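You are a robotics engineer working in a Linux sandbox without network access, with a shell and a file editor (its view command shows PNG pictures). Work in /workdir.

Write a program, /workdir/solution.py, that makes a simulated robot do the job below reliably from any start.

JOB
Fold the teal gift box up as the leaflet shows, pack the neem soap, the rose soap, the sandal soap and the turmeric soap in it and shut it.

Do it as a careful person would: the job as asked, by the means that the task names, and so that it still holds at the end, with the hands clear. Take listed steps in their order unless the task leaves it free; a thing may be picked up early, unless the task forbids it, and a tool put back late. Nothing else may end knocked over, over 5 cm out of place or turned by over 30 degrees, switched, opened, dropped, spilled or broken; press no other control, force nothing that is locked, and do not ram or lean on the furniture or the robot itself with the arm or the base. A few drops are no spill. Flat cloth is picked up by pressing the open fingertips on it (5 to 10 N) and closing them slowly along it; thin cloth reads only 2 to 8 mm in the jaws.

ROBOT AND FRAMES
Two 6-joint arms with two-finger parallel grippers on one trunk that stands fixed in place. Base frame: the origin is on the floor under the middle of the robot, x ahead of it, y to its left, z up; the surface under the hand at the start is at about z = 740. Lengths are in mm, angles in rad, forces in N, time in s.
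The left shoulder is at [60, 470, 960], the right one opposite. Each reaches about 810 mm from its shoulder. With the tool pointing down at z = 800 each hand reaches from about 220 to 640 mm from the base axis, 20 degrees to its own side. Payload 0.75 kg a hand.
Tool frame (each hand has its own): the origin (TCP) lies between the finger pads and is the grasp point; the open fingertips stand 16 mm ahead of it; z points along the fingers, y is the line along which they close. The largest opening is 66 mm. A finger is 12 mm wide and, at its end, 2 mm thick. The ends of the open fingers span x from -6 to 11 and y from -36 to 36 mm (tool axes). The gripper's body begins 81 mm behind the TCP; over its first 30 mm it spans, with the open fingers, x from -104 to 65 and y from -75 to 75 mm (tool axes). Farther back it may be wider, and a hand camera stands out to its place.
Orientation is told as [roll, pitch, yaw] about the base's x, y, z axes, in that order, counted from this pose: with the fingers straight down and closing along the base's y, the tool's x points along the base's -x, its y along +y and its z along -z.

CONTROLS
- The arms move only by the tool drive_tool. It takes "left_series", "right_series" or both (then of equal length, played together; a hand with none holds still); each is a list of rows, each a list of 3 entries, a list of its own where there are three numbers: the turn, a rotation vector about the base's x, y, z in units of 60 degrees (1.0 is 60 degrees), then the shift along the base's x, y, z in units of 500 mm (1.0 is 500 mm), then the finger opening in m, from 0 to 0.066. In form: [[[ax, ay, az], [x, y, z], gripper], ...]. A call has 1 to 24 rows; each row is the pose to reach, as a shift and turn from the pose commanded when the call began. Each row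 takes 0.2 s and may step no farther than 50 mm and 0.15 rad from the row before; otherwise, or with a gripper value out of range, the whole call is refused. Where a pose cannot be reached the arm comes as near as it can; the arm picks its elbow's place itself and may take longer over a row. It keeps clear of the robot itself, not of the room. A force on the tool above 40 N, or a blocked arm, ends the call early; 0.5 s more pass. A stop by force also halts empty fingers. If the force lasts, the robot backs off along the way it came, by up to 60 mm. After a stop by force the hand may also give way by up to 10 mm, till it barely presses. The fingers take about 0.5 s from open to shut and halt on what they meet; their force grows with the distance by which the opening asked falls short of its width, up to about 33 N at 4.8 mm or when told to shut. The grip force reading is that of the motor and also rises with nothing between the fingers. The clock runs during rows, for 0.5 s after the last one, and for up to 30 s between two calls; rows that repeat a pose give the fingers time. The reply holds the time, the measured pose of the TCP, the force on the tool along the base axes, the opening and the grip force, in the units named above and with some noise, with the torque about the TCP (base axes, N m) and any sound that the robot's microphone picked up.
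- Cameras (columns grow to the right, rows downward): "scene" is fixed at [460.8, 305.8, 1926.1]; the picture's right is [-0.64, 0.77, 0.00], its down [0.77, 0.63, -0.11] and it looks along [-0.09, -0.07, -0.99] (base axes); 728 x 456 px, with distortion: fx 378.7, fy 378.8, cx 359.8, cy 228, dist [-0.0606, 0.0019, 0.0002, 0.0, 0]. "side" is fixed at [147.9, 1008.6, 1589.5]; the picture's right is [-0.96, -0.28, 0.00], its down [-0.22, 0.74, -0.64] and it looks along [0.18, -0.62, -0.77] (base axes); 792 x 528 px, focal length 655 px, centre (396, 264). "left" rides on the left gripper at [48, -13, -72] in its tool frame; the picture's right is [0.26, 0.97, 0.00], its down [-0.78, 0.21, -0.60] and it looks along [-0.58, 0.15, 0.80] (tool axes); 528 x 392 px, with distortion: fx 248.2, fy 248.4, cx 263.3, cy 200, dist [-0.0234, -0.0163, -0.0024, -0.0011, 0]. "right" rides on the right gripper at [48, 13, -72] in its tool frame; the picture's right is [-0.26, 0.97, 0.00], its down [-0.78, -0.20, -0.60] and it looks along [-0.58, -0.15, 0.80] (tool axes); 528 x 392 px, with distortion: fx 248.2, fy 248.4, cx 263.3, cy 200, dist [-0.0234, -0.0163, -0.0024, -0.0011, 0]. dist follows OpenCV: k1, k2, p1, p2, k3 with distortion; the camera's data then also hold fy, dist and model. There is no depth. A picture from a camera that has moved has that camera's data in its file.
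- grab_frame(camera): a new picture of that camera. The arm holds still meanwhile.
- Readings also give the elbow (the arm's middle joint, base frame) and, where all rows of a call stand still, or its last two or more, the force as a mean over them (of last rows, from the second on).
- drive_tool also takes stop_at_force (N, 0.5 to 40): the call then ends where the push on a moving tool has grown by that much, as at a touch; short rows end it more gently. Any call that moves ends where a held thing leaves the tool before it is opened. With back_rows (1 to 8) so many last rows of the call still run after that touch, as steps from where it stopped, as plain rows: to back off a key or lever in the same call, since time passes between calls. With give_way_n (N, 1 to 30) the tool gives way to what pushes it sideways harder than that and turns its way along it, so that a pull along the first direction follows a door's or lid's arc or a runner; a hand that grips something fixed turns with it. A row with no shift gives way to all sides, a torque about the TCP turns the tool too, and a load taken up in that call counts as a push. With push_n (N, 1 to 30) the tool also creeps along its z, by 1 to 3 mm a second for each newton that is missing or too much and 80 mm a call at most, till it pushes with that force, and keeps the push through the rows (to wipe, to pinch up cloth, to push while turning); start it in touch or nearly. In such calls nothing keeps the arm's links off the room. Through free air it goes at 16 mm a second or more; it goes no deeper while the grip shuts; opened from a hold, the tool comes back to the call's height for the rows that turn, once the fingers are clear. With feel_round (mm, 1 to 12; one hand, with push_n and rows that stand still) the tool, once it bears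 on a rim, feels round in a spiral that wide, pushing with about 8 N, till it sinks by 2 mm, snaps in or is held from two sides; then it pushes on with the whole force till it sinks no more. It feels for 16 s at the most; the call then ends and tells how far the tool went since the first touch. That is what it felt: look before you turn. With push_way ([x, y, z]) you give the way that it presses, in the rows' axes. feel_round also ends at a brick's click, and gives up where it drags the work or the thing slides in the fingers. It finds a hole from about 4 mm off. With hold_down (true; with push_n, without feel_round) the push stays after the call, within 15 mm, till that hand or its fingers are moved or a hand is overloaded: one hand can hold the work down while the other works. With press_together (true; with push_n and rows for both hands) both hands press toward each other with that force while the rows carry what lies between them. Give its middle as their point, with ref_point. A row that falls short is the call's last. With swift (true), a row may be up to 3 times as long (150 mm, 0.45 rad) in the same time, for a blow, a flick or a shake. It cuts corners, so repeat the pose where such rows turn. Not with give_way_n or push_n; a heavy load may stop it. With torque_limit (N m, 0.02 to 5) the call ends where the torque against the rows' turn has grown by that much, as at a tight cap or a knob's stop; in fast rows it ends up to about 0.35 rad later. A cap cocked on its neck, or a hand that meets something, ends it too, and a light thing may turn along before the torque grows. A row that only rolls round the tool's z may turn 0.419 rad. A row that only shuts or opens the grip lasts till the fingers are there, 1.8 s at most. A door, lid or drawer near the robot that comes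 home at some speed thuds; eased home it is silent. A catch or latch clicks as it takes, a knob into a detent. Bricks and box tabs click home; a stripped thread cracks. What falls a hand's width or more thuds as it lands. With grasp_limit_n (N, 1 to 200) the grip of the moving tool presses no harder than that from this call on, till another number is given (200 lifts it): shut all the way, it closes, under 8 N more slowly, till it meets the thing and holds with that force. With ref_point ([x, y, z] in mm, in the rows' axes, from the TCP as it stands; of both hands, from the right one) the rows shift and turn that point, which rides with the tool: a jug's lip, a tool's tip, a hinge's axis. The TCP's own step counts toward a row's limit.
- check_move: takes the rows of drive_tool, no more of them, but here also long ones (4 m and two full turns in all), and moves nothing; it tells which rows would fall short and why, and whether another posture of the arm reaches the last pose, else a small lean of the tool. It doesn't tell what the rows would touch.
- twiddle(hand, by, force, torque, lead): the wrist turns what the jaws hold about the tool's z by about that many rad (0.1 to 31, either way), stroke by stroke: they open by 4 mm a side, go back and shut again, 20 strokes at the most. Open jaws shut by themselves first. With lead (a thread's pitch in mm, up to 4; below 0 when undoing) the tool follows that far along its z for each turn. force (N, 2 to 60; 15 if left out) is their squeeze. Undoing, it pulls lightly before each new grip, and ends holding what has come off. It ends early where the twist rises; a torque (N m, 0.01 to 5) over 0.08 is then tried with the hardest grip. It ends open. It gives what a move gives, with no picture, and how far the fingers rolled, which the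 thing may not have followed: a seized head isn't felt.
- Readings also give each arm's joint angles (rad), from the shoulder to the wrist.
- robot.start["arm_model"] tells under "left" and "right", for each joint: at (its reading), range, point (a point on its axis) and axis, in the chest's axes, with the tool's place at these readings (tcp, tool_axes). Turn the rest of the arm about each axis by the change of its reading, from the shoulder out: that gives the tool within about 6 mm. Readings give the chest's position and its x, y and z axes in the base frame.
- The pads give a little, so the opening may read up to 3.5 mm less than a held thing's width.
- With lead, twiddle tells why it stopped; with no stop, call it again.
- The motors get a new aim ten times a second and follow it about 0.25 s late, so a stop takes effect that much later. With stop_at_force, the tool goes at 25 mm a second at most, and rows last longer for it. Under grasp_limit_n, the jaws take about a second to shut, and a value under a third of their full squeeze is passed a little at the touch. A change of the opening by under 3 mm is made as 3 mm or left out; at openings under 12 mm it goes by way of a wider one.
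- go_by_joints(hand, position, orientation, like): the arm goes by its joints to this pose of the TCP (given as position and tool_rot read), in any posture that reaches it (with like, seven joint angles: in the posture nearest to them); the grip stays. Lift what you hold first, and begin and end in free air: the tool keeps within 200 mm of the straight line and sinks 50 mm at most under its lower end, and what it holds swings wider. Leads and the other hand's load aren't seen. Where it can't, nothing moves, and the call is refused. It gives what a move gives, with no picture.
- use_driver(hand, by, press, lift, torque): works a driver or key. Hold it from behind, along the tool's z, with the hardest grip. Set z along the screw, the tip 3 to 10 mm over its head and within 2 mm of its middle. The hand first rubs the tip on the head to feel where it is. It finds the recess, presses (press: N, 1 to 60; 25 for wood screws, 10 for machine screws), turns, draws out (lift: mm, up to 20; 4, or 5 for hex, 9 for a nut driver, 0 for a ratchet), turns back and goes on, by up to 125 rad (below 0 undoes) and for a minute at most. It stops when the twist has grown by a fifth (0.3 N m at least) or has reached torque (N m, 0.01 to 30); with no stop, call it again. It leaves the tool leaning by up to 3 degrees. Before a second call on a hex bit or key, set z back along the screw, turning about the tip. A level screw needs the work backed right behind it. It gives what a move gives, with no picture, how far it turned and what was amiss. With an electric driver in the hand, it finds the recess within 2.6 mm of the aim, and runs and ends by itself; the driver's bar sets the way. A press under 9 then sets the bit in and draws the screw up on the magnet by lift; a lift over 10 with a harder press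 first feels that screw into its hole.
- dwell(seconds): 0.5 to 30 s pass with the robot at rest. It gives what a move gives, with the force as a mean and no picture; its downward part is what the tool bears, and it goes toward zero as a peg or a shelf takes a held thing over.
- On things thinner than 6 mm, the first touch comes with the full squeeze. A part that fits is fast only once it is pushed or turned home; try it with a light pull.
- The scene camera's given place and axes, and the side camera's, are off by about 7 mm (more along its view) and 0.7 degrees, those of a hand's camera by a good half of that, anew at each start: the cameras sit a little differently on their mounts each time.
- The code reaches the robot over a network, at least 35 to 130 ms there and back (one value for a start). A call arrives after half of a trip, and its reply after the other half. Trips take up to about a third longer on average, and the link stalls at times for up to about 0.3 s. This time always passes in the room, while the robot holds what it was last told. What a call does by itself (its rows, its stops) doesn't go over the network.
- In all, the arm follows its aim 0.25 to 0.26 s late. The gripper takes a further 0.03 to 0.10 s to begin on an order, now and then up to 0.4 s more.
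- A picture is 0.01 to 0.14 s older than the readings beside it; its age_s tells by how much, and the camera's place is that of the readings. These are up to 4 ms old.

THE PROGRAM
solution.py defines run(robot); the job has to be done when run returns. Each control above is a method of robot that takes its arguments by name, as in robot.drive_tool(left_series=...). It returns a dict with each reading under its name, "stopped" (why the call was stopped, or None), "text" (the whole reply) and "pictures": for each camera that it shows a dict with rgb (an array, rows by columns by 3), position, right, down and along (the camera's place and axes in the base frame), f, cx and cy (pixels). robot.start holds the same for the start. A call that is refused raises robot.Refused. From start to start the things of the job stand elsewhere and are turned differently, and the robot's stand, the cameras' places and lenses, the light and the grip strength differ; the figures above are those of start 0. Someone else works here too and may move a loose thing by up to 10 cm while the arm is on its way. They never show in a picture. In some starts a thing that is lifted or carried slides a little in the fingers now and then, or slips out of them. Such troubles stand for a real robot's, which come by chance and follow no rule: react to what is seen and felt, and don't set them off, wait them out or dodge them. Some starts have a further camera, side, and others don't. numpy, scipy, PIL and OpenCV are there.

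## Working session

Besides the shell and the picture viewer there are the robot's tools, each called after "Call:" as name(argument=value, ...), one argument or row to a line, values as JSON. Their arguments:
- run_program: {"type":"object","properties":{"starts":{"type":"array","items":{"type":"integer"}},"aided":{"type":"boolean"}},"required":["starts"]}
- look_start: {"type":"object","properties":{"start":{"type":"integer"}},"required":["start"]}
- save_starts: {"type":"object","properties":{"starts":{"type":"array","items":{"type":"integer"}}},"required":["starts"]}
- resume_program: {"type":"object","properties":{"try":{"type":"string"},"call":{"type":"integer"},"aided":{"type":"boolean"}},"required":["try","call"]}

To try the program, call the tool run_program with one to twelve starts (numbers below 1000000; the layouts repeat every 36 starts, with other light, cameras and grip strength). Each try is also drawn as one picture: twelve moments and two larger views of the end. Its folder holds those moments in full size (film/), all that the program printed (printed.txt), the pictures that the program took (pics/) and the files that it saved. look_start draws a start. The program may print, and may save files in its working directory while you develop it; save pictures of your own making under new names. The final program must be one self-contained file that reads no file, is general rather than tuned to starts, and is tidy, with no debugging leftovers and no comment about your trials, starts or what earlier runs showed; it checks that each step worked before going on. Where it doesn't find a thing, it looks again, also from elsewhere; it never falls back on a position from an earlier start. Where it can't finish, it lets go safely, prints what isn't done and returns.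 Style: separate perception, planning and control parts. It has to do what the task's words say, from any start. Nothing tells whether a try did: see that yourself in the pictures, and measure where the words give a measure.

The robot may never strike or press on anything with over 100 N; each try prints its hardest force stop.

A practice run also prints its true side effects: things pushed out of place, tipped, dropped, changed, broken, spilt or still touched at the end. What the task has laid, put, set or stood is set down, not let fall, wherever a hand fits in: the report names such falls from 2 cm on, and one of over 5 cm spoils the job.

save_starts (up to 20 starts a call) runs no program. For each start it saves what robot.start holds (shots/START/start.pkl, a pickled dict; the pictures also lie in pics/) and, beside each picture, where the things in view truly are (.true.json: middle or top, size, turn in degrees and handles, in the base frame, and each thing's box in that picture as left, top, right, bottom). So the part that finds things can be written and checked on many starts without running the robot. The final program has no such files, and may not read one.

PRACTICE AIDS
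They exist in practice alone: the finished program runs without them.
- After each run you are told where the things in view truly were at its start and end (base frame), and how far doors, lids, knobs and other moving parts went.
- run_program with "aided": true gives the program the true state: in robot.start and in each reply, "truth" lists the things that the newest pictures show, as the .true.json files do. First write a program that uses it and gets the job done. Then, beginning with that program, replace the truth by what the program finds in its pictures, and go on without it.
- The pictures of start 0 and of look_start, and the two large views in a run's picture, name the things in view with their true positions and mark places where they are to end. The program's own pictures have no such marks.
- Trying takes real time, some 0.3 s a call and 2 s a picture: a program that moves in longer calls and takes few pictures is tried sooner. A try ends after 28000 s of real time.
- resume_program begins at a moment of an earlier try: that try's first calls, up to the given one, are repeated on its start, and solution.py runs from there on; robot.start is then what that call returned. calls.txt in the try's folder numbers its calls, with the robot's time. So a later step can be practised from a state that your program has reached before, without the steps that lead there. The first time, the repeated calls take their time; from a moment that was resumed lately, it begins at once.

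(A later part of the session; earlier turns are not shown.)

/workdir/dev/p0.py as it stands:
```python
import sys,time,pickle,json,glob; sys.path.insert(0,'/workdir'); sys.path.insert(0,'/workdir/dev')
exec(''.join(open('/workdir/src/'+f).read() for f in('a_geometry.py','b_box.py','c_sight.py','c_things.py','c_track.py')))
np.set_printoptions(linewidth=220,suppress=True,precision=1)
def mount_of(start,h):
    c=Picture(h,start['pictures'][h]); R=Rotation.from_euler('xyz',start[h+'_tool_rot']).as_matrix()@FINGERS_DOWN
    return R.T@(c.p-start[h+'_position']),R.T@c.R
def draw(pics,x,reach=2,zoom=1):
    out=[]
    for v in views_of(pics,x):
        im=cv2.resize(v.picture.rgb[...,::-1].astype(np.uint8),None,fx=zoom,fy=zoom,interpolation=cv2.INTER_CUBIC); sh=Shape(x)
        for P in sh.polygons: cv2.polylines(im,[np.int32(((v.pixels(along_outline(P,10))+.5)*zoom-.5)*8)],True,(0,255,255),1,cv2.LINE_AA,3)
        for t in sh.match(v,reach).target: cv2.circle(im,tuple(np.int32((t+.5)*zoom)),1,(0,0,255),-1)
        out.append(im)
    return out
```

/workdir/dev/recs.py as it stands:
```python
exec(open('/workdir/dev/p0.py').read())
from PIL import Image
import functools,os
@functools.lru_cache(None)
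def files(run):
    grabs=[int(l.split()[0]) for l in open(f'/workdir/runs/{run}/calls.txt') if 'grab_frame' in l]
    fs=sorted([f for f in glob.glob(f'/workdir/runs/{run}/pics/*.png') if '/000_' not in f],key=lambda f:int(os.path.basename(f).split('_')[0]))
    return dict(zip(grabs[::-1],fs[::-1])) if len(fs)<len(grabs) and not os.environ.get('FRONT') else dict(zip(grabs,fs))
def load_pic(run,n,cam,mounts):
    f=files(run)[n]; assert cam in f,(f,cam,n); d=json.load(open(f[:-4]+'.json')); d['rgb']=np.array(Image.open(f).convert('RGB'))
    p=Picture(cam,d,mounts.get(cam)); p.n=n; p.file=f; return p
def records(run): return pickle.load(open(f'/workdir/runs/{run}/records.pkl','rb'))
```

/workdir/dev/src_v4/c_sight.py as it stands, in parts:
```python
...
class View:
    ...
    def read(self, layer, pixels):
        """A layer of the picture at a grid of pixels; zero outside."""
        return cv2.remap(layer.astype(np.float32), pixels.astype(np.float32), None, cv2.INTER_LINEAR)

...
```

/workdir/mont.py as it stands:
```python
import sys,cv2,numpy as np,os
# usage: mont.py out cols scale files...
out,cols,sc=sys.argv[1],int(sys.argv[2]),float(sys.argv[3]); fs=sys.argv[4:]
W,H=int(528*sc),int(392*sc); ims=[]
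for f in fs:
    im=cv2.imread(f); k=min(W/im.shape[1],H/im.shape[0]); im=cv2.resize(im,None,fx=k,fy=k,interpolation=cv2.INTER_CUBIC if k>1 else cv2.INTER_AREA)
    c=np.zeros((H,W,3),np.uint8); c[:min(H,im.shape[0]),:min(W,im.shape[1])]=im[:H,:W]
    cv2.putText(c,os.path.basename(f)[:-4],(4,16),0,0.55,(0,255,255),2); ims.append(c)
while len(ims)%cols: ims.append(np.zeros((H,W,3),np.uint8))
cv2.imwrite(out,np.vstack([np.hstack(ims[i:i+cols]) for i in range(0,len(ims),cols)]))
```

```bash
cd /workdir; cat dev/verify.py; python3 dev/verify.py 124
```

```text
import sys,glob,os,json,cv2,numpy as np
# usage: verify.py RUNPREFIX -> /tmp/v.png : per try the packed open box (scene), and the end (scene, left, right)
def teal(im):
    h=cv2.cvtColor(im,cv2.COLOR_BGR2HSV); return ((h[...,0]>80)&(h[...,0]<102)&(h[...,1]>110)&(h[...,2]>25)).astype(np.uint8)
def px(f,p):
    j=json.load(open(f[:-4]+'.json')); d=np.array(p)-j['position']; z=d@j['along']
    x,y=d@j['right']/z,d@j['down']/z; k=1+(j.get('dist') or [0])[0]*(x*x+y*y)
    return j['cx']+j['f']*x*k,j['cy']+j['f']*y*k,j['f']/z
def crop(f,p,half,size=200):
    u,v,s=px(f,p); im=cv2.imread(f); z=size/(2*half*s)
    return cv2.warpAffine(im,np.float32([[z,0,size/2-z*u],[0,z,size/2-z*v]]),(size,size),flags=cv2.INTER_CUBIC)
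def middle(f):
    im=cv2.imread(f); m=cv2.morphologyEx(teal(im),cv2.MORPH_CLOSE,np.ones((5,5))); best=(0,None)
    for x in range(280,480,10):
        for y in range(-120,260,10):
            u,v,s=px(f,(x,y,789)); r=int(75*s); n=m[max(0,int(v)-r):int(v)+r,max(0,int(u)-r):int(u)+r].sum()
            if n>best[0]: best=(n,(x,y,775))
    return best[1]
tiles=[]
for d in sorted(glob.glob(f'/workdir/runs/{sys.argv[1]}*')):
    fs=sorted(glob.glob(d+'/pics/*.png'),key=lambda f:int(os.path.basename(f).split('_')[0])); sc=[f for f in fs if 'scene' in f]
    def soapy(f):
        c=crop(f,(360,-35,760),150); m=teal(c)
        n,l,st,_=cv2.connectedComponentsWithStats(cv2.morphologyEx(m,cv2.MORPH_CLOSE,np.ones((5,5))))
        if n<2: return 0
        hull=cv2.convexHull(np.argwhere(l==1+np.argmax(st[1:,4]))[:,::-1].astype(np.int32)); inside=cv2.erode(cv2.fillConvexPoly(np.zeros_like(m),hull,1),np.ones((13,13)))
        bright=cv2.morphologyEx(((c.min(2)>130)&(m==0)).astype(np.uint8),cv2.MORPH_OPEN,np.ones((7,7)))
        hsv=cv2.cvtColor(c,cv2.COLOR_BGR2HSV)
        return (inside*bright).sum()
    late=sc[-22:]; s=[soapy(f) for f in late]; f=[f for f,v in zip(late,s) if v>=0.9*max(s)][-1]
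    p=middle(sc[-1]); row=[crop(f,(360,-35,760),150),crop(sc[-1],p,150)]+[crop([f for f in fs if k in f][-1],p,150) for k in('left','right')]
    t=np.hstack(row); cv2.putText(t,d[-4:],(3,16),0,0.55,(0,255,255),2); tiles.append(t)
tiles+=[np.zeros_like(tiles[0])]*(len(tiles)%2)
cv2.imwrite('/tmp/v.png',np.vstack([np.hstack(tiles[i:i+2]) for i in range(0,len(tiles),2)]))
```

View /tmp/v.png

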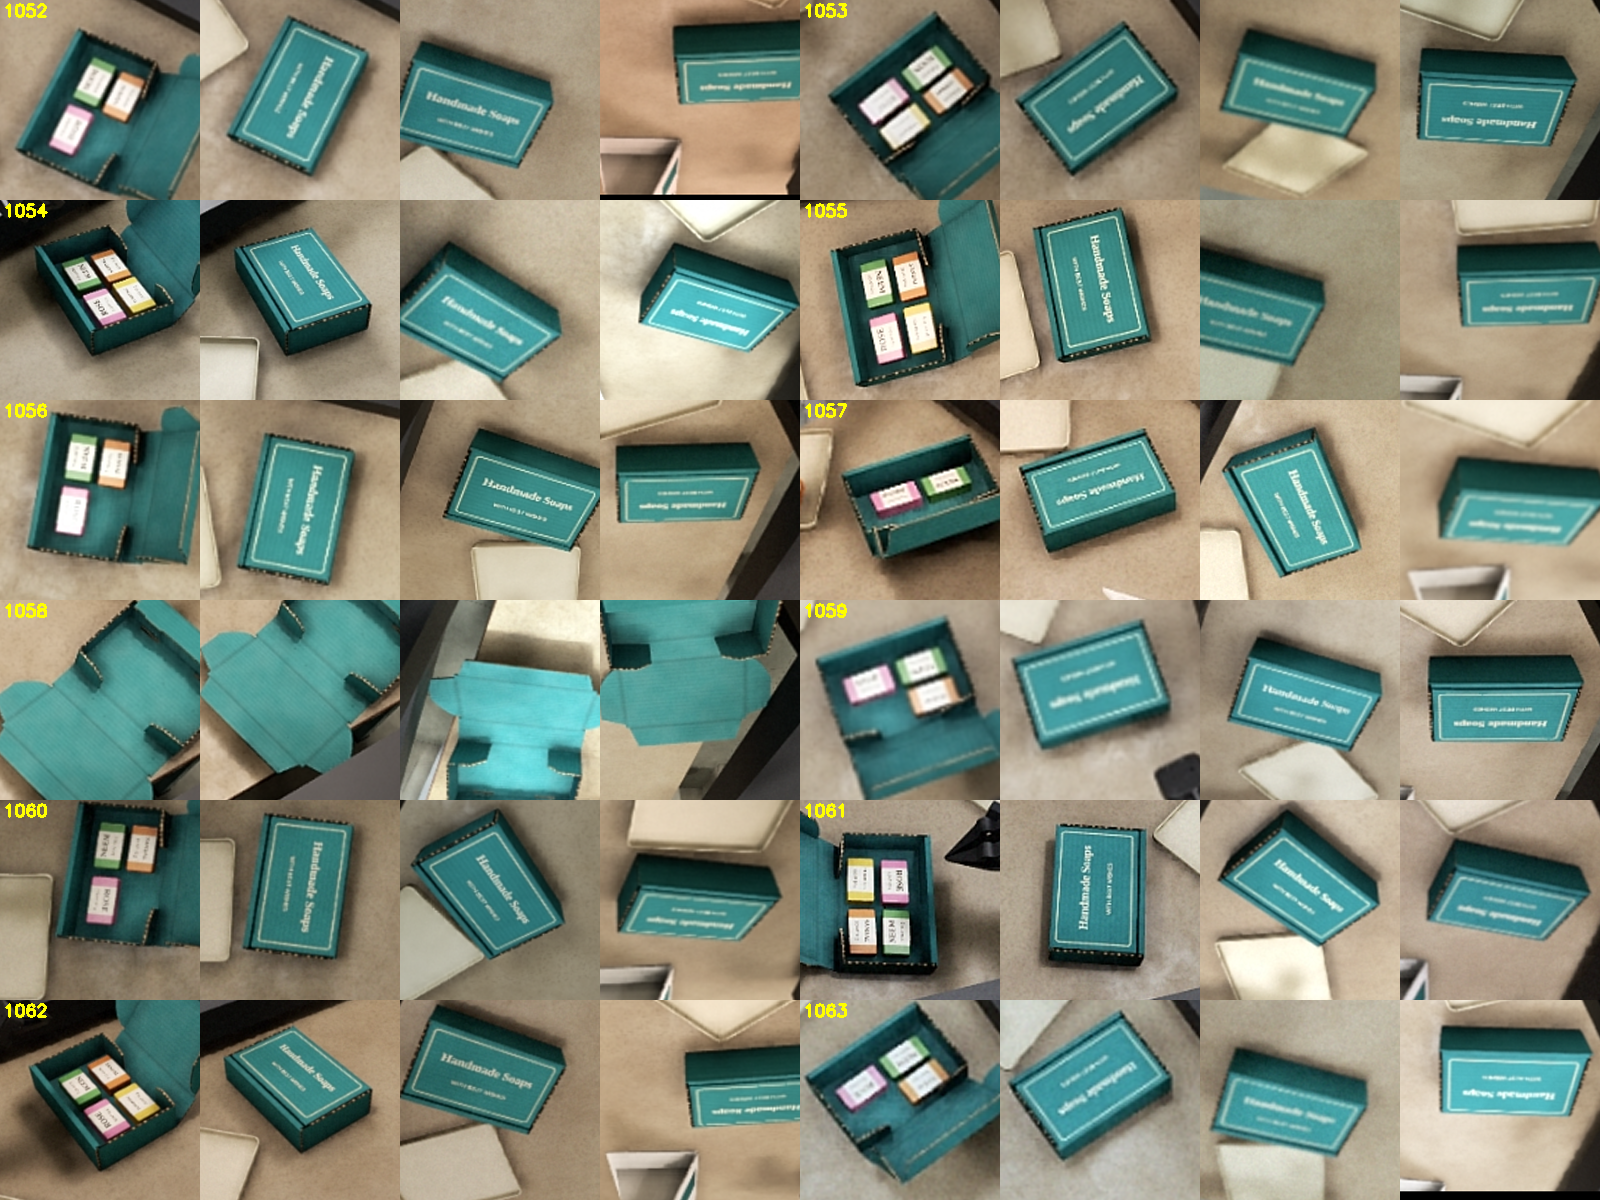

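View /workdir/runs/124_start1058/film.png

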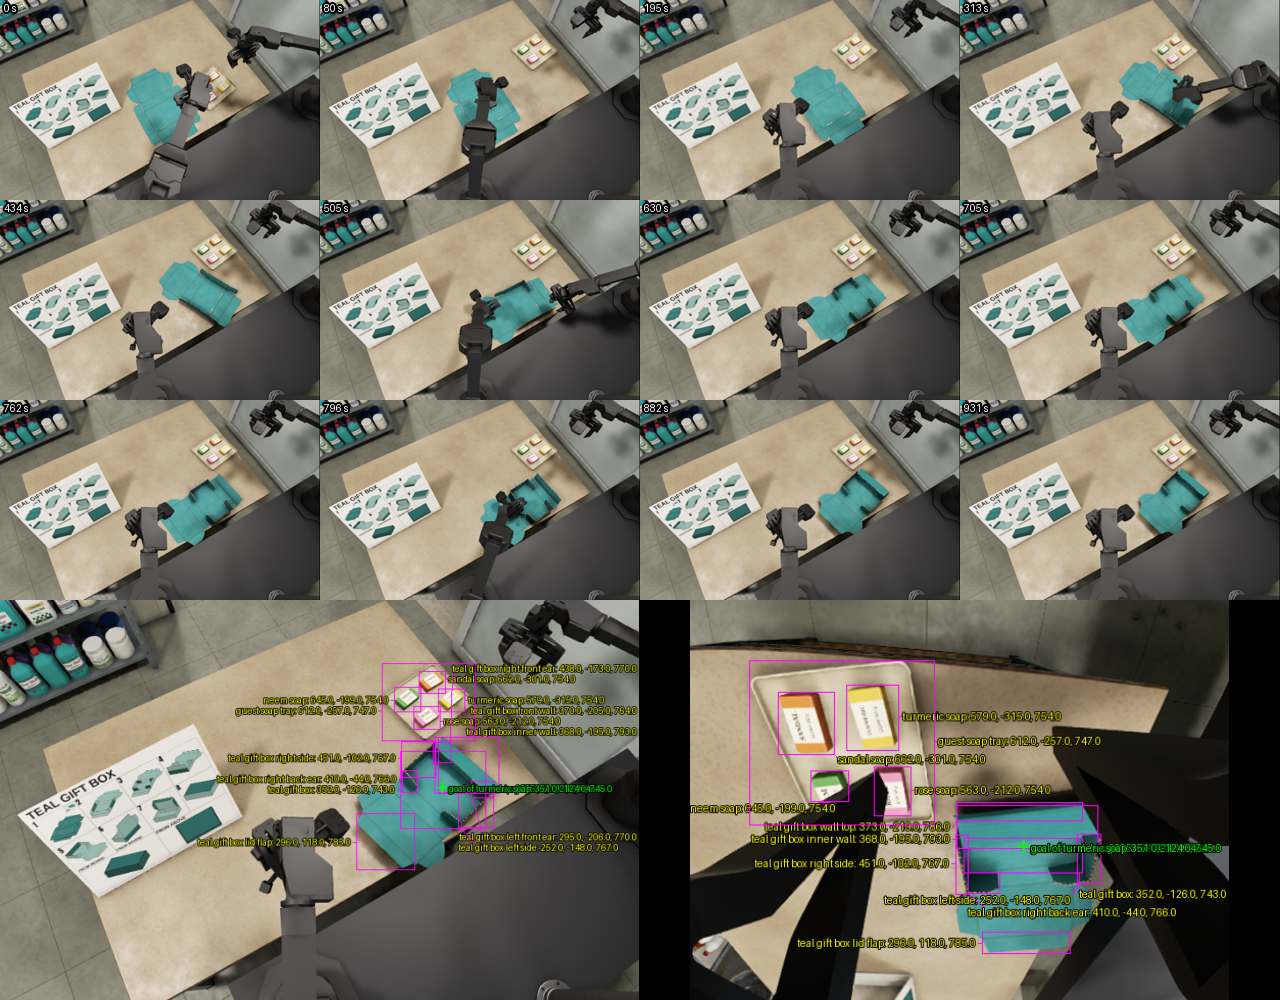

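```bash
cd /workdir; awk '$1>=300{printf "%s%s(%.1f) ", $1, substr($4,1,2), $2-p} {p=$2} END {print ""}' runs/124_start1058/calls.txt; grep -E "^(300|340|360|380|400|420) " runs/124_start1058/calls.txt; python3 - <<'E'
exec(open('/workdir/dev/recs.py').read())
F=files('124_start1058'); print([(n,os.path.basename(f).split('_')[1][0]) for n,f in F.items() if n>300])
E
```

```text
300gr(0.1) 301gr(0.1) 302dr(4.5) 303gr(0.1) 304dr(1.2) 305dr(0.8) 306dr(1.6) 307dr(1.7) 308dr(4.8) 309dw(4.5) 310dr(1.0) 311dr(2.8) 312dr(4.6) 313gr(0.0) 314gr(0.1) 315gr(0.1) 316dr(4.7) 317gr(0.1) 318dr(1.0) 319dr(0.8) 320dr(1.9) 321dr(3.2) 322dr(2.2) 323dr(1.4) 324dr(5.0) 325gr(0.0) 326gr(0.1) 327gr(0.1) 328dr(4.8) 329gr(0.1) 330dr(1.2) 331dr(0.8) 332dr(1.6) 333dr(2.9) 334dw(6.6) 335dr(1.0) 336dr(2.7) 337dr(4.6) 338gr(0.1) 339gr(0.1) 340gr(0.2) 341dr(4.6) 342gr(0.0) 343dr(1.3) 344dr(0.8) 345dr(1.5) 346dr(3.0) 347dw(6.6) 348dr(1.3) 349dr(2.8) 350dr(4.6) 351gr(0.0) 352gr(0.2) 353gr(0.3) 354dr(4.6) 355gr(0.1) 356dr(1.3) 357dr(0.7) 358dr(1.6) 359dr(2.8) 360dr(0.9) 361dr(2.3) 362dw(6.6) 363dr(1.5) 364dr(2.8) 365dr(4.6) 366gr(0.0) 367gr(0.2) 368gr(0.0) 369dr(6.2) 370gr(0.0) 371dr(1.4) 372dr(0.8) 373dr(1.6) 374dr(5.4) 375gr(0.1) 376dr(1.0) 377dr(0.8) 378dr(2.7) 379dr(2.2) 380dw(2.5) 381dr(1.4) 382dr(2.1) 383dr(5.2) 384gr(0.1) 385gr(0.1) 386dr(5.4) 387gr(0.0) 388dr(1.3) 389dr(0.8) 390dr(4.2) 391dr(5.4) 392dr(1.4) 393dr(2.1) 394dr(1.2) 395dr(0.8) 396dr(1.2) 397dr(1.2) 398dr(0.8) 399dr(0.9) 400dr(1.2) 401dr(2.6) 402dr(1.2) 403dr(1.7) 404dr(1.2) 405dr(1.5) 406dr(1.2) 407dr(1.6) 408dr(1.8) 409dr(1.2) 410dr(1.1) 411dr(1.8) 412dr(1.3) 413dr(2.4) 414dr(1.8) 415dr(1.3) 416dr(1.3) 417dr(1.5) 418dr(1.4) 419dr(1.5) 420dr(4.0) 421dr(4.4) 422gr(0.0) 423gr(0.2) 424gr(0.1) 425dr(9.0) 426dw(1.0) 427gr(0.1) 428dr(3.0)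 429dr(2.0) 430dw(1.1) 431gr(0.0) 432dr(2.0) 433dw(1.1) 434gr(0.0) 435gr(0.1) 436gr(0.1) 437dr(11.8) 438dw(1.0) 439gr(0.1) 440dr(3.2) 441dr(2.8) 442dw(1.0) 443gr(0.1) 444dr(2.8) 445dw(1.0) 446gr(0.1) 447gr(0.1) 448gr(0.1) 449dr(12.3) 450dw(1.0) 451gr(0.0) 452dr(3.7) 453dr(2.7) 454dw(1.1) 455gr(0.0) 456dr(2.9) 457dw(1.0) 458gr(0.0) 459gr(0.2) 460gr(0.1) 
300 630.5 s grab_frame
340 705.6 s grab_frame
360 744.6 s drive_tool
380 787.3 s dwell
400 824.1 s drive_tool
420 857.5 s drive_tool
[(301, 'r'), (303, 's'), (313, 's'), (314, 'l'), (315, 'r'), (317, 's'), (325, 's'), (326, 'l'), (327, 'r'), (329, 's'), (338, 's'), (339, 'l'), (340, 'r'), (342, 's'), (351, 's'), (352, 'l'), (353, 'r'), (355, 's'), (366, 's'), (367, 'l'), (368, 'r'), (370, 's'), (375, 's'), (384, 's'), (385, 'r'), (387, 's'), (422, 's'), (423, 'l'), (424, 'r'), (427, 'l'), (431, 'r'), (434, 's'), (435, 'l'), (436, 'r'), (439, 'l'), (443, 'r'), (446, 's'), (447, 'l'), (448, 'r'), (451, 'l'), (455, 'r'), (458, 's'), (459, 'l'), (460, 'r')]
```

Call:
save_starts(
  starts=[1058],
)

```text
shots/1058: start.pkl, pics/000_scene.true.json, pics/000_right.true.json, pics/000_left.true.json, pics/000_side.true.json
```

```bash
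cd /workdir && cmp solution.py dev/final_v4.py && echo same && wc solution.py && grep -n -i -E "truth|open\(|pickle|debug|start [0-9]|trial|TODO" solution.py | head -20; tail -40 runs/124_start1058/printed.txt
```

```text
same
  2144  12621 104952 solution.py
1832:            todo = {side: [name for name in names if not self.ear_is_in(name, tries)] for side, names in EARS.items()}
1834:                     for side, names in todo.items() if names}
1839:            if not self.attempt(self.turn_ears, hold, dict(zip(todo[side], options))):
1840:                self.look(self.as_before(*todo[side]))
2134:    todo = [name for name, _ in job.steps]
2138:            todo.remove(name)
2144:    print('Not done: ' + ', '.join(todo) + '.' if todo else 'The box is folded, packed and shut.')
Given up on locking the front wall: the box is not to be seen.
Not done: locking the front wall, creasing the wings and the flap, folding the back wall up, packing the soaps, shutting the lid, putting the tray back, pressing the lid home.
```

```bash
cd /workdir && sed -n 295,430p runs/124_start1058/calls.txt | cut -c1-220; ls runs/124_start1058/pics | tail -120 | tr '\n' ' '
```

```text
295 619.9 s drive_tool
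296 622.0 s drive_tool
297 627.5 s drive_tool
298 630.3 s drive_tool
299 630.4 s grab_frame
300 630.5 s grab_frame
301 630.6 s grab_frame
302 635.1 s drive_tool
303 635.2 s grab_frame
304 636.4 s drive_tool
305 637.2 s drive_tool
306 638.8 s drive_tool
307 640.5 s drive_tool
308 645.3 s drive_tool
309 649.8 s dwell
310 650.8 s drive_tool
311 653.6 s drive_tool
312 658.2 s drive_tool
313 658.2 s grab_frame
314 658.3 s grab_frame
315 658.4 s grab_frame
316 663.1 s drive_tool
317 663.2 s grab_frame
318 664.2 s drive_tool
319 665.0 s drive_tool
320 666.9 s drive_tool
321 670.1 s drive_tool
322 672.3 s drive_tool
323 673.7 s drive_tool
324 678.7 s drive_tool
325 678.7 s grab_frame
326 678.8 s grab_frame
327 678.9 s grab_frame
328 683.7 s drive_tool
329 683.8 s grab_frame
330 685.0 s drive_tool
331 685.8 s drive_tool
332 687.4 s drive_tool
333 690.3 s drive_tool
334 696.9 s dwell
335 697.9 s drive_tool
336 700.6 s drive_tool
337 705.2 s drive_tool
338 705.3 s grab_frame
339 705.4 s grab_frame
340 705.6 s grab_frame
341 710.2 s drive_tool
342 710.2 s grab_frame
343 711.5 s drive_tool
344 712.3 s drive_tool
345 713.8 s drive_tool
346 716.8 s drive_tool
347 723.4 s dwell
348 724.7 s drive_tool
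349 727.5 s drive_tool
350 732.1 s drive_tool
351 732.1 s grab_frame
352 732.3 s grab_frame
353 732.6 s grab_frame
354 737.2 s drive_tool
355 737.3 s grab_frame
356 738.6 s drive_tool
357 739.3 s drive_tool
358 740.9 s drive_tool
359 743.7 s drive_tool
360 744.6 s drive_tool
361 746.9 s drive_tool
362 753.5 s dwell
363 755.0 s drive_tool
364 757.8 s drive_tool
365 762.4 s drive_tool
366 762.4 s grab_frame
367 762.6 s grab_frame
368 762.6 s grab_frame
369 768.8 s drive_tool
370 768.8 s grab_frame
371 770.2 s drive_tool
372 771.0 s drive_tool
373 772.6 s drive_tool
374 778.0 s drive_tool
375 778.1 s grab_frame
376 779.1 s drive_tool
377 779.9 s drive_tool
378 782.6 s drive_tool
379 784.8 s drive_tool
380 787.3 s dwell
381 788.7 s drive_tool
382 790.8 s drive_tool
383 796.0 s drive_tool
384 796.1 s grab_frame
385 796.2 s grab_frame
386 801.6 s drive_tool
387 801.6 s grab_frame
388 802.9 s drive_tool
389 803.7 s drive_tool
390 807.9 s drive_tool
391 813.3 s drive_tool
392 814.7 s drive_tool
393 816.8 s drive_tool
394 818.0 s drive_tool
395 818.8 s drive_tool
396 820.0 s drive_tool
397 821.2 s drive_tool
398 822.0 s drive_tool
399 822.9 s drive_tool
400 824.1 s drive_tool
401 826.7 s drive_tool
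402 827.9 s drive_tool
403 829.6 s drive_tool
404 830.8 s drive_tool
405 832.3 s drive_tool
406 833.5 s drive_tool
407 835.1 s drive_tool
408 836.9 s drive_tool
409 838.1 s drive_tool
410 839.2 s drive_tool
411 841.0 s drive_tool
412 842.3 s drive_tool
413 844.7 s drive_tool
414 846.5 s drive_tool
415 847.8 s drive_tool
416 849.1 s drive_tool
417 850.6 s drive_tool
418 852.0 s drive_tool
419 853.5 s drive_tool
420 857.5 s drive_tool
421 861.9 s drive_tool
422 861.9 s grab_frame
423 862.1 s grab_frame
424 862.2 s grab_frame
425 871.2 s drive_tool
426 872.2 s dwell
427 872.3 s grab_frame
428 875.3 s drive_tool
429 877.3 s drive_tool
430 878.4 s dwell
260_scene.json 260_scene.png 269_scene.json 269_scene.png 270_right.json 270_right.png 273_scene.json 273_scene.png 283_scene.json 283_scene.png 284_right.json 284_right.png 288_scene.json 288_scene.png 293_scene.json 293_scene.png 302_scene.json 302_scene.png 303_left.json 303_left.png 306_scene.json 306_scene.png 315_scene.json 315_scene.png 316_left.json 316_left.png 319_scene.json 319_scene.png 327_scene.json 327_scene.png 328_left.json 328_left.png 329_right.json 329_right.png 331_scene.json 331_scene.png 341_scene.json 341_scene.png 342_left.json 342_left.png 343_right.json 343_right.png 345_scene.json 345_scene.png 353_scene.json 353_scene.png 354_left.json 354_left.png 355_right.json 355_right.png 357_scene.json 357_scene.png 366_scene.json 366_scene.png 367_left.json 367_left.png 368_right.json 368_right.png 370_scene.json 370_scene.png 379_scene.json 379_scene.png 380_left.json 380_left.png 381_right.json 381_right.png 383_scene.json 383_scene.png 394_scene.json 394_scene.png 395_left.json 395_left.png 396_right.json 396_right.png 398_scene.json 398_scene.png 403_scene.json 403_scene.png 412_scene.json 412_scene.png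 413_right.json 413_right.png 415_scene.json 415_scene.png 451_scene.json 451_scene.png 452_left.json 452_left.png 453_right.json 453_right.png 456_left.json 456_left.png 460_right.json 460_right.png 463_scene.json 463_scene.png 464_left.json 464_left.png 465_right.json 465_right.png 468_left.json 468_left.png 472_right.json 472_right.png 475_scene.json 475_scene.png 476_left.json 476_left.png 477_right.json 477_right.png 480_left.json 480_left.png 484_right.json 484_right.png 487_scene.json 487_scene.png 488_left.json 488_left.png 489_right.json 489_right.png 
```

```bash
cd /workdir && cat dev/pic.py; ls runs/124_start1058/ runs/124_start1058/film
```

```text
import sys,glob,os,subprocess
# usage: pic.py RUN cols scale call call ... -> /tmp/m.png
run=sys.argv[1]
grabs=[int(l.split()[0]) for l in open(f'/workdir/runs/{run}/calls.txt') if 'grab_frame' in l]
fs=sorted([f for f in glob.glob(f'/workdir/runs/{run}/pics/*.png') if '/000_' not in f],key=lambda f:int(os.path.basename(f).split('_')[0]))
m=dict(zip(grabs[::-1],fs[::-1])) if len(fs)<len(grabs) and not os.environ.get('FRONT') else dict(zip(grabs,fs))
sel=[m[min(m,key=lambda k:abs(k-int(c)))] for c in sys.argv[4:]]; print(sel)
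subprocess.run(['python3','/workdir/mont.py','/tmp/m.png',sys.argv[2],sys.argv[3],*sel])
runs/124_start1058/:
calls.txt
film
film.png
pics
printed.txt
solution.py

runs/124_start1058/film:
00_0s.png
01_80s.png
02_195s.png
03_313s.png
04_434s.png
05_505s.png
06_630s.png
07_705s.png
08_762s.png
09_796s.png
10_882s.png
11_931s.png
```

```bash
cd /workdir && grep -n "def \|^class " solution.py | sed -n 1,400p
```

```text
15:class Unfinished(Exception):
27:def vec(*values):
31:def sin(degrees):
35:def cos(degrees):
39:def unit(v):
43:def turn(axis, degrees):
51:def turn_between(a, b):
56:def axes(z, y):
63:def place(pose, points):
72:def rectangle(length, width, z=0.0):
76:def outside(points, pose, size):
83:def through(keys, count):
88:def along_outline(corners, step):
94:class Way(namedtuple('Way', 'p R gap push', defaults=[np.zeros(3)])):
97:    def shifted(self, by):
100:    def backed(self, distance):
103:    def opened(self, gap):
106:    def placed(self, pose):
111:def ways_between(a, b, step, spin, jaw=100.0):
124:def tips_at(point, R, gap, across=0.0, push=(0, 0, 0), lowest=False):
143:def joint(axis, angle):
147:def chain(side, q):
160:def forward(side, q):
164:def inverse(side, p, R):
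179:class Flaws:
183:    def __init__(self, side, errors=np.zeros(11)):
187:    def forward(self, q):
191:    def inverse(self, p, R):
195:def joint_margin(q):
199:def block(xs, ys, zs):
208:def hand_points(gap):
222:def cut_blank():
223:    def flat(points):
226:    def both_halves(points):
229:    def across(parent, u, half):
243:        def beside(parent, hinge, outward, points):
263:def panel_frames(angles):
274:def footprint(angles, names=tuple(PANELS)):
280:def depth(name):
290:def shade(darkness):
300:class Picture:
303:    def __init__(self, camera, data, mount=None):
329:class View:
333:    def __init__(self, picture, errors):
340:    def pixels(self, points):
350:    def read(self, layer, pixels):
354:    def paint(self, polygons, values):
363:    def sum_over(self, layer, solid):
368:def climb(score, start, steps, halvings):
390:def blank_map():
398:def panel_at(points):
403:def rim_points():
420:class Shape:
423:    def __init__(self, x):
429:    def likeness(self, view):
435:    def rim(self, which, face):
440:    def first_hit(self, eye, points):
447:    def match(self, view, reach):
485:def views_of(pictures, x):
489:def likeness(views, x):
496:def fit_edges(pictures, x, expected, spread, reaches):
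500:    def misses(x):
525:def cells(points):
530:def from_above(view, layer, height=0.0):
536:def patches(mask, least_area):
546:def search_table(views, x):
561:def find_tray(views):
567:    def score(poses):
570:            def at(layer, out, height):
592:def soap_colour(picture, name):
599:def find_soap(views, name, room):
607:    def between(pose, outer, inner, layers):
611:    def score(pose):
614:    def clearness(pose):
619:    def best_of(starts):
622:    def soap_near(middle):
639:class Room:
644:    def __init__(self, views):
650:        def edge(places, strip, axis, before):
669:    def off_stand(self, points):
672:    def on_table(self, points):
685:class Box:
686:    def __init__(self):
689:    def height(self):
692:    def middle(self):
697:def tool_axes(readings, side):
701:def merit(fit):
705:def is_sound(fit):
709:class Eyes:
712:    def __init__(self, robot):
720:    def shoot(self, *cameras):
724:    def unknowns(self, angles=()):
727:    def views(self, pictures):
730:    def flaws(self, side):
733:    def adopt(self, fit):
740:    def settle(self, angles):
745:    def calibrate(self, pictures, search=False):
747:        def refine(x):
756:    def locate(self, pictures, guesses):
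764:        def score(expected, x):
769:        def on_edges(x, expected):
773:        def refine(starts):
788:    def box_is_in_place(self, pictures):
799:class Lever:
804:    def __init__(self, name, along, flip):
813:    def way(self, behind, tilt, gap, height=None, press=PRESS):
819:    def keys(self):
822:    def gap(self, behind, tilt, angle):
831:    def carried_to(self, behind, tilt, start, share=1.0):
836:    def prising(self, behind, first_tilt, width, pull):
844:    def bending(self, behind, start, goal):
858:def grip_on(name, angles, u, v, approach, flip, gap=0.0):
867:def with_approach(ways):
871:def sign(name):
875:def stood_up(angle):
880:def ear_ways(name, angles, flip, stops, upright=False):
888:def holding_way(u, v, lean, flip, force):
893:def wall_raising_ways(angles, flip):
897:    def way(wall, hand):
906:class Roller:
910:    def __init__(self, flip):
913:    def way(self, inward, height, tilt, gap):
918:    def behind_wall(self, wall):
921:    def standing(self, wall):
926:    def astride(self, inward, height, tilt):
931:    def tucking(self):
939:    def keys(self):
943:def seating_way(flip):
953:def soap_way(point, yaw, flip, gap):
958:def picking_way(soap, along, gap):
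965:def is_packed(soap, box_pose):
970:def is_in_its_place(soap, box_pose, spot):
976:def lid_raising_ways(angles, flip):
987:def base_holding_way():
992:def front_holding_way():
997:def outer_face(name, wall, lid, angle, u, v):
1003:def corner_lead(R, normal):
1008:def lid_pushing_way(wall, lid, wing=0.0, inward=40.0):
1022:def flap_pushing_way(lid, flap, far, force):
1032:def lid_lowering_ways(wall, lid):
1043:def wing_leaving_ways():
1047:def backing_ways():
1054:def front_leaving_ways():
1060:def flap_reaching_ways(on_flap):
1065:def flap_tucking_ways(lid, flap):
1074:def lid_pressing_way(flip):
1079:def box_pushing_way(flip):
1085:def viewing_way(x, y, height, heading, lean):
1091:def watching_way(x, y, height, target):
1098:def calibrating_ways(side):
1111:def lookout_ways(sides, lookouts, targets):
1120:def lever_options(name, side):
1126:def ear_options(name, angles, side):
1131:def holding_options(side, u, lean, force):
1137:def front_steps(angles):
1145:def back_steps(angles):
1152:def soap_steps():
1157:def lid_steps():
1164:def room_from_lid(way, angles):
1171:class Planner:
1175:    def __init__(self, room):
1178:    def comfort(self, option, poses):
1197:    def easiest(self, options, poses):
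1200:    def choose(self, options, pose, enough):
1205:    def clearance(self, poses, angles, trays):
1214:    def box_place(self, steps, angles, trays, usual, turnable=True):
1225:    def carrying(self, box, goal, trays):
1251:    def tray_place(self, tray, boxes, room, farthest):
1259:def free_spot(tray, soaps):
1266:def tray_way(pose, yaw_of_hand):
1278:class Blocked(Exception):
1282:class Link:
1285:    def __init__(self, robot):
1289:    def wait(self, seconds):
1296:    def play(self, arm, steps, **options):
1316:    def recover(self, moved):
1328:class Arm:
1336:    def __init__(self, link, side):
1342:    def width(self):
1345:    def joints(self):
1352:    def measured(self):
1355:    def aim(self):
1358:    def lag(self):
1361:    def joints_for(self, p, R, roll):
1367:    def solve(self, way, roll=0.0):
1373:    def can_reach(self, way):
1376:    def command(self, state):
1380:        def torques(force, at):
1387:    def relax(self, slack=False):
1392:    def rows(self, steps):
1408:    def follow(self, ways, step=30.0, spin=0.11, jaw=100.0, **options):
1417:    def reach(self, way, tolerance=0.7, tries=2):
1425:    def travel(self, way, height):
1427:        def going_up(w, q):
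1443:    def get_to(self, way, height):
1451:    def draw_back(self, gap, distance):
1459:    def pinch(self, force):
1462:    def slide_down(self, force):
1470:    def let_go(self, gap=26.0, distance=APPROACH):
1474:    def press(self, way):
1479:    def press_flat(self, way):
1491:    def rock_off(self):
1503:    def lift(self, by=70.0):
1526:class Bench:
1529:    def __init__(self, robot):
1538:    def take(self, side, alone=True):
1545:    def park(self, *sides):
1552:    def attempt(self, move, *arguments):
1561:    def free_hands(self):
1572:    def placed(self, ways):
1575:    def hover(self, arm, way, height):
1581:    def grip(self, arm, way, force, gap=30):
1590:    def hold(self, option):
1598:    def look(self, *guesses):
1613:    def looks(self, sides, targets):
1620:    def as_before(self, *names):
1623:    def pictures_from(self, views):
1635:    def calibrate(self, views):
1644:    def look_for_tray(self):
1651:    def find_soap(self, pictures, name):
1656:    def ready(self, steps, usual, angles=(), also_clear_of=()):
1671:    def slide(self, goal):
1682:    def carry(self, goal):
1691:    def move_tray(self, goal, sideways_first=False):
1700:    def slide_tray(self, stops):
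1713:class Job(Bench):
1716:    def __init__(self, robot):
1725:    def do(self, step):
1736:    def get_ready(self):
1756:    def angle(self, name):
1759:    def fold(self, name, side, usual, least, beyond):
1776:    def land(self, arm, way):
1780:    def leave(self, arm, lever, behind, tilt):
1787:    def prise(self, arm, lever, angle, tilt, pull):
1800:    def bend(self, arm, lever, angle, goal):
1810:    def fold_sides(self):
1814:    def fold_lid_edges(self):
1821:    def ear_is_in(self, name, tries):
1826:    def fold_ears(self):
1843:    def turn_ears(self, hold, options):
1862:    def front_is_locked(self):
1865:    def fold_front(self):
1882:    def roll_front(self, hold, roller, raising):
1906:    def raise_wall(self, arm, flip):
1915:    def lock_front(self, roller, seating):
1929:    def lid_angle(self):
1933:    def fold_back(self):
1947:    def raise_lid(self, hold, flip):
1958:    def get_behind_lid(self):
1966:    def stand_lid_up(self, hold):
1977:    def pack_soaps(self):
1989:    def pack(self, name, options, spot):
1999:    def look_for_soap(self, name):
2006:    def carry_soap(self, name, soap, down, off):
2026:    def wings_are_in(self):
2029:    def lid_is_down(self):
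2032:    def shut_lid(self):
2047:    def bear_on(self, way, height, side='right'):
2053:    def close_lid(self):
2069:    def tuck_flap(self):
2091:    def press_lid(self):
2100:    def tidy_up(self):
2111:    def push_box(self, goal):
2121:    def seat_lid(self):
2132:def run(robot):
```

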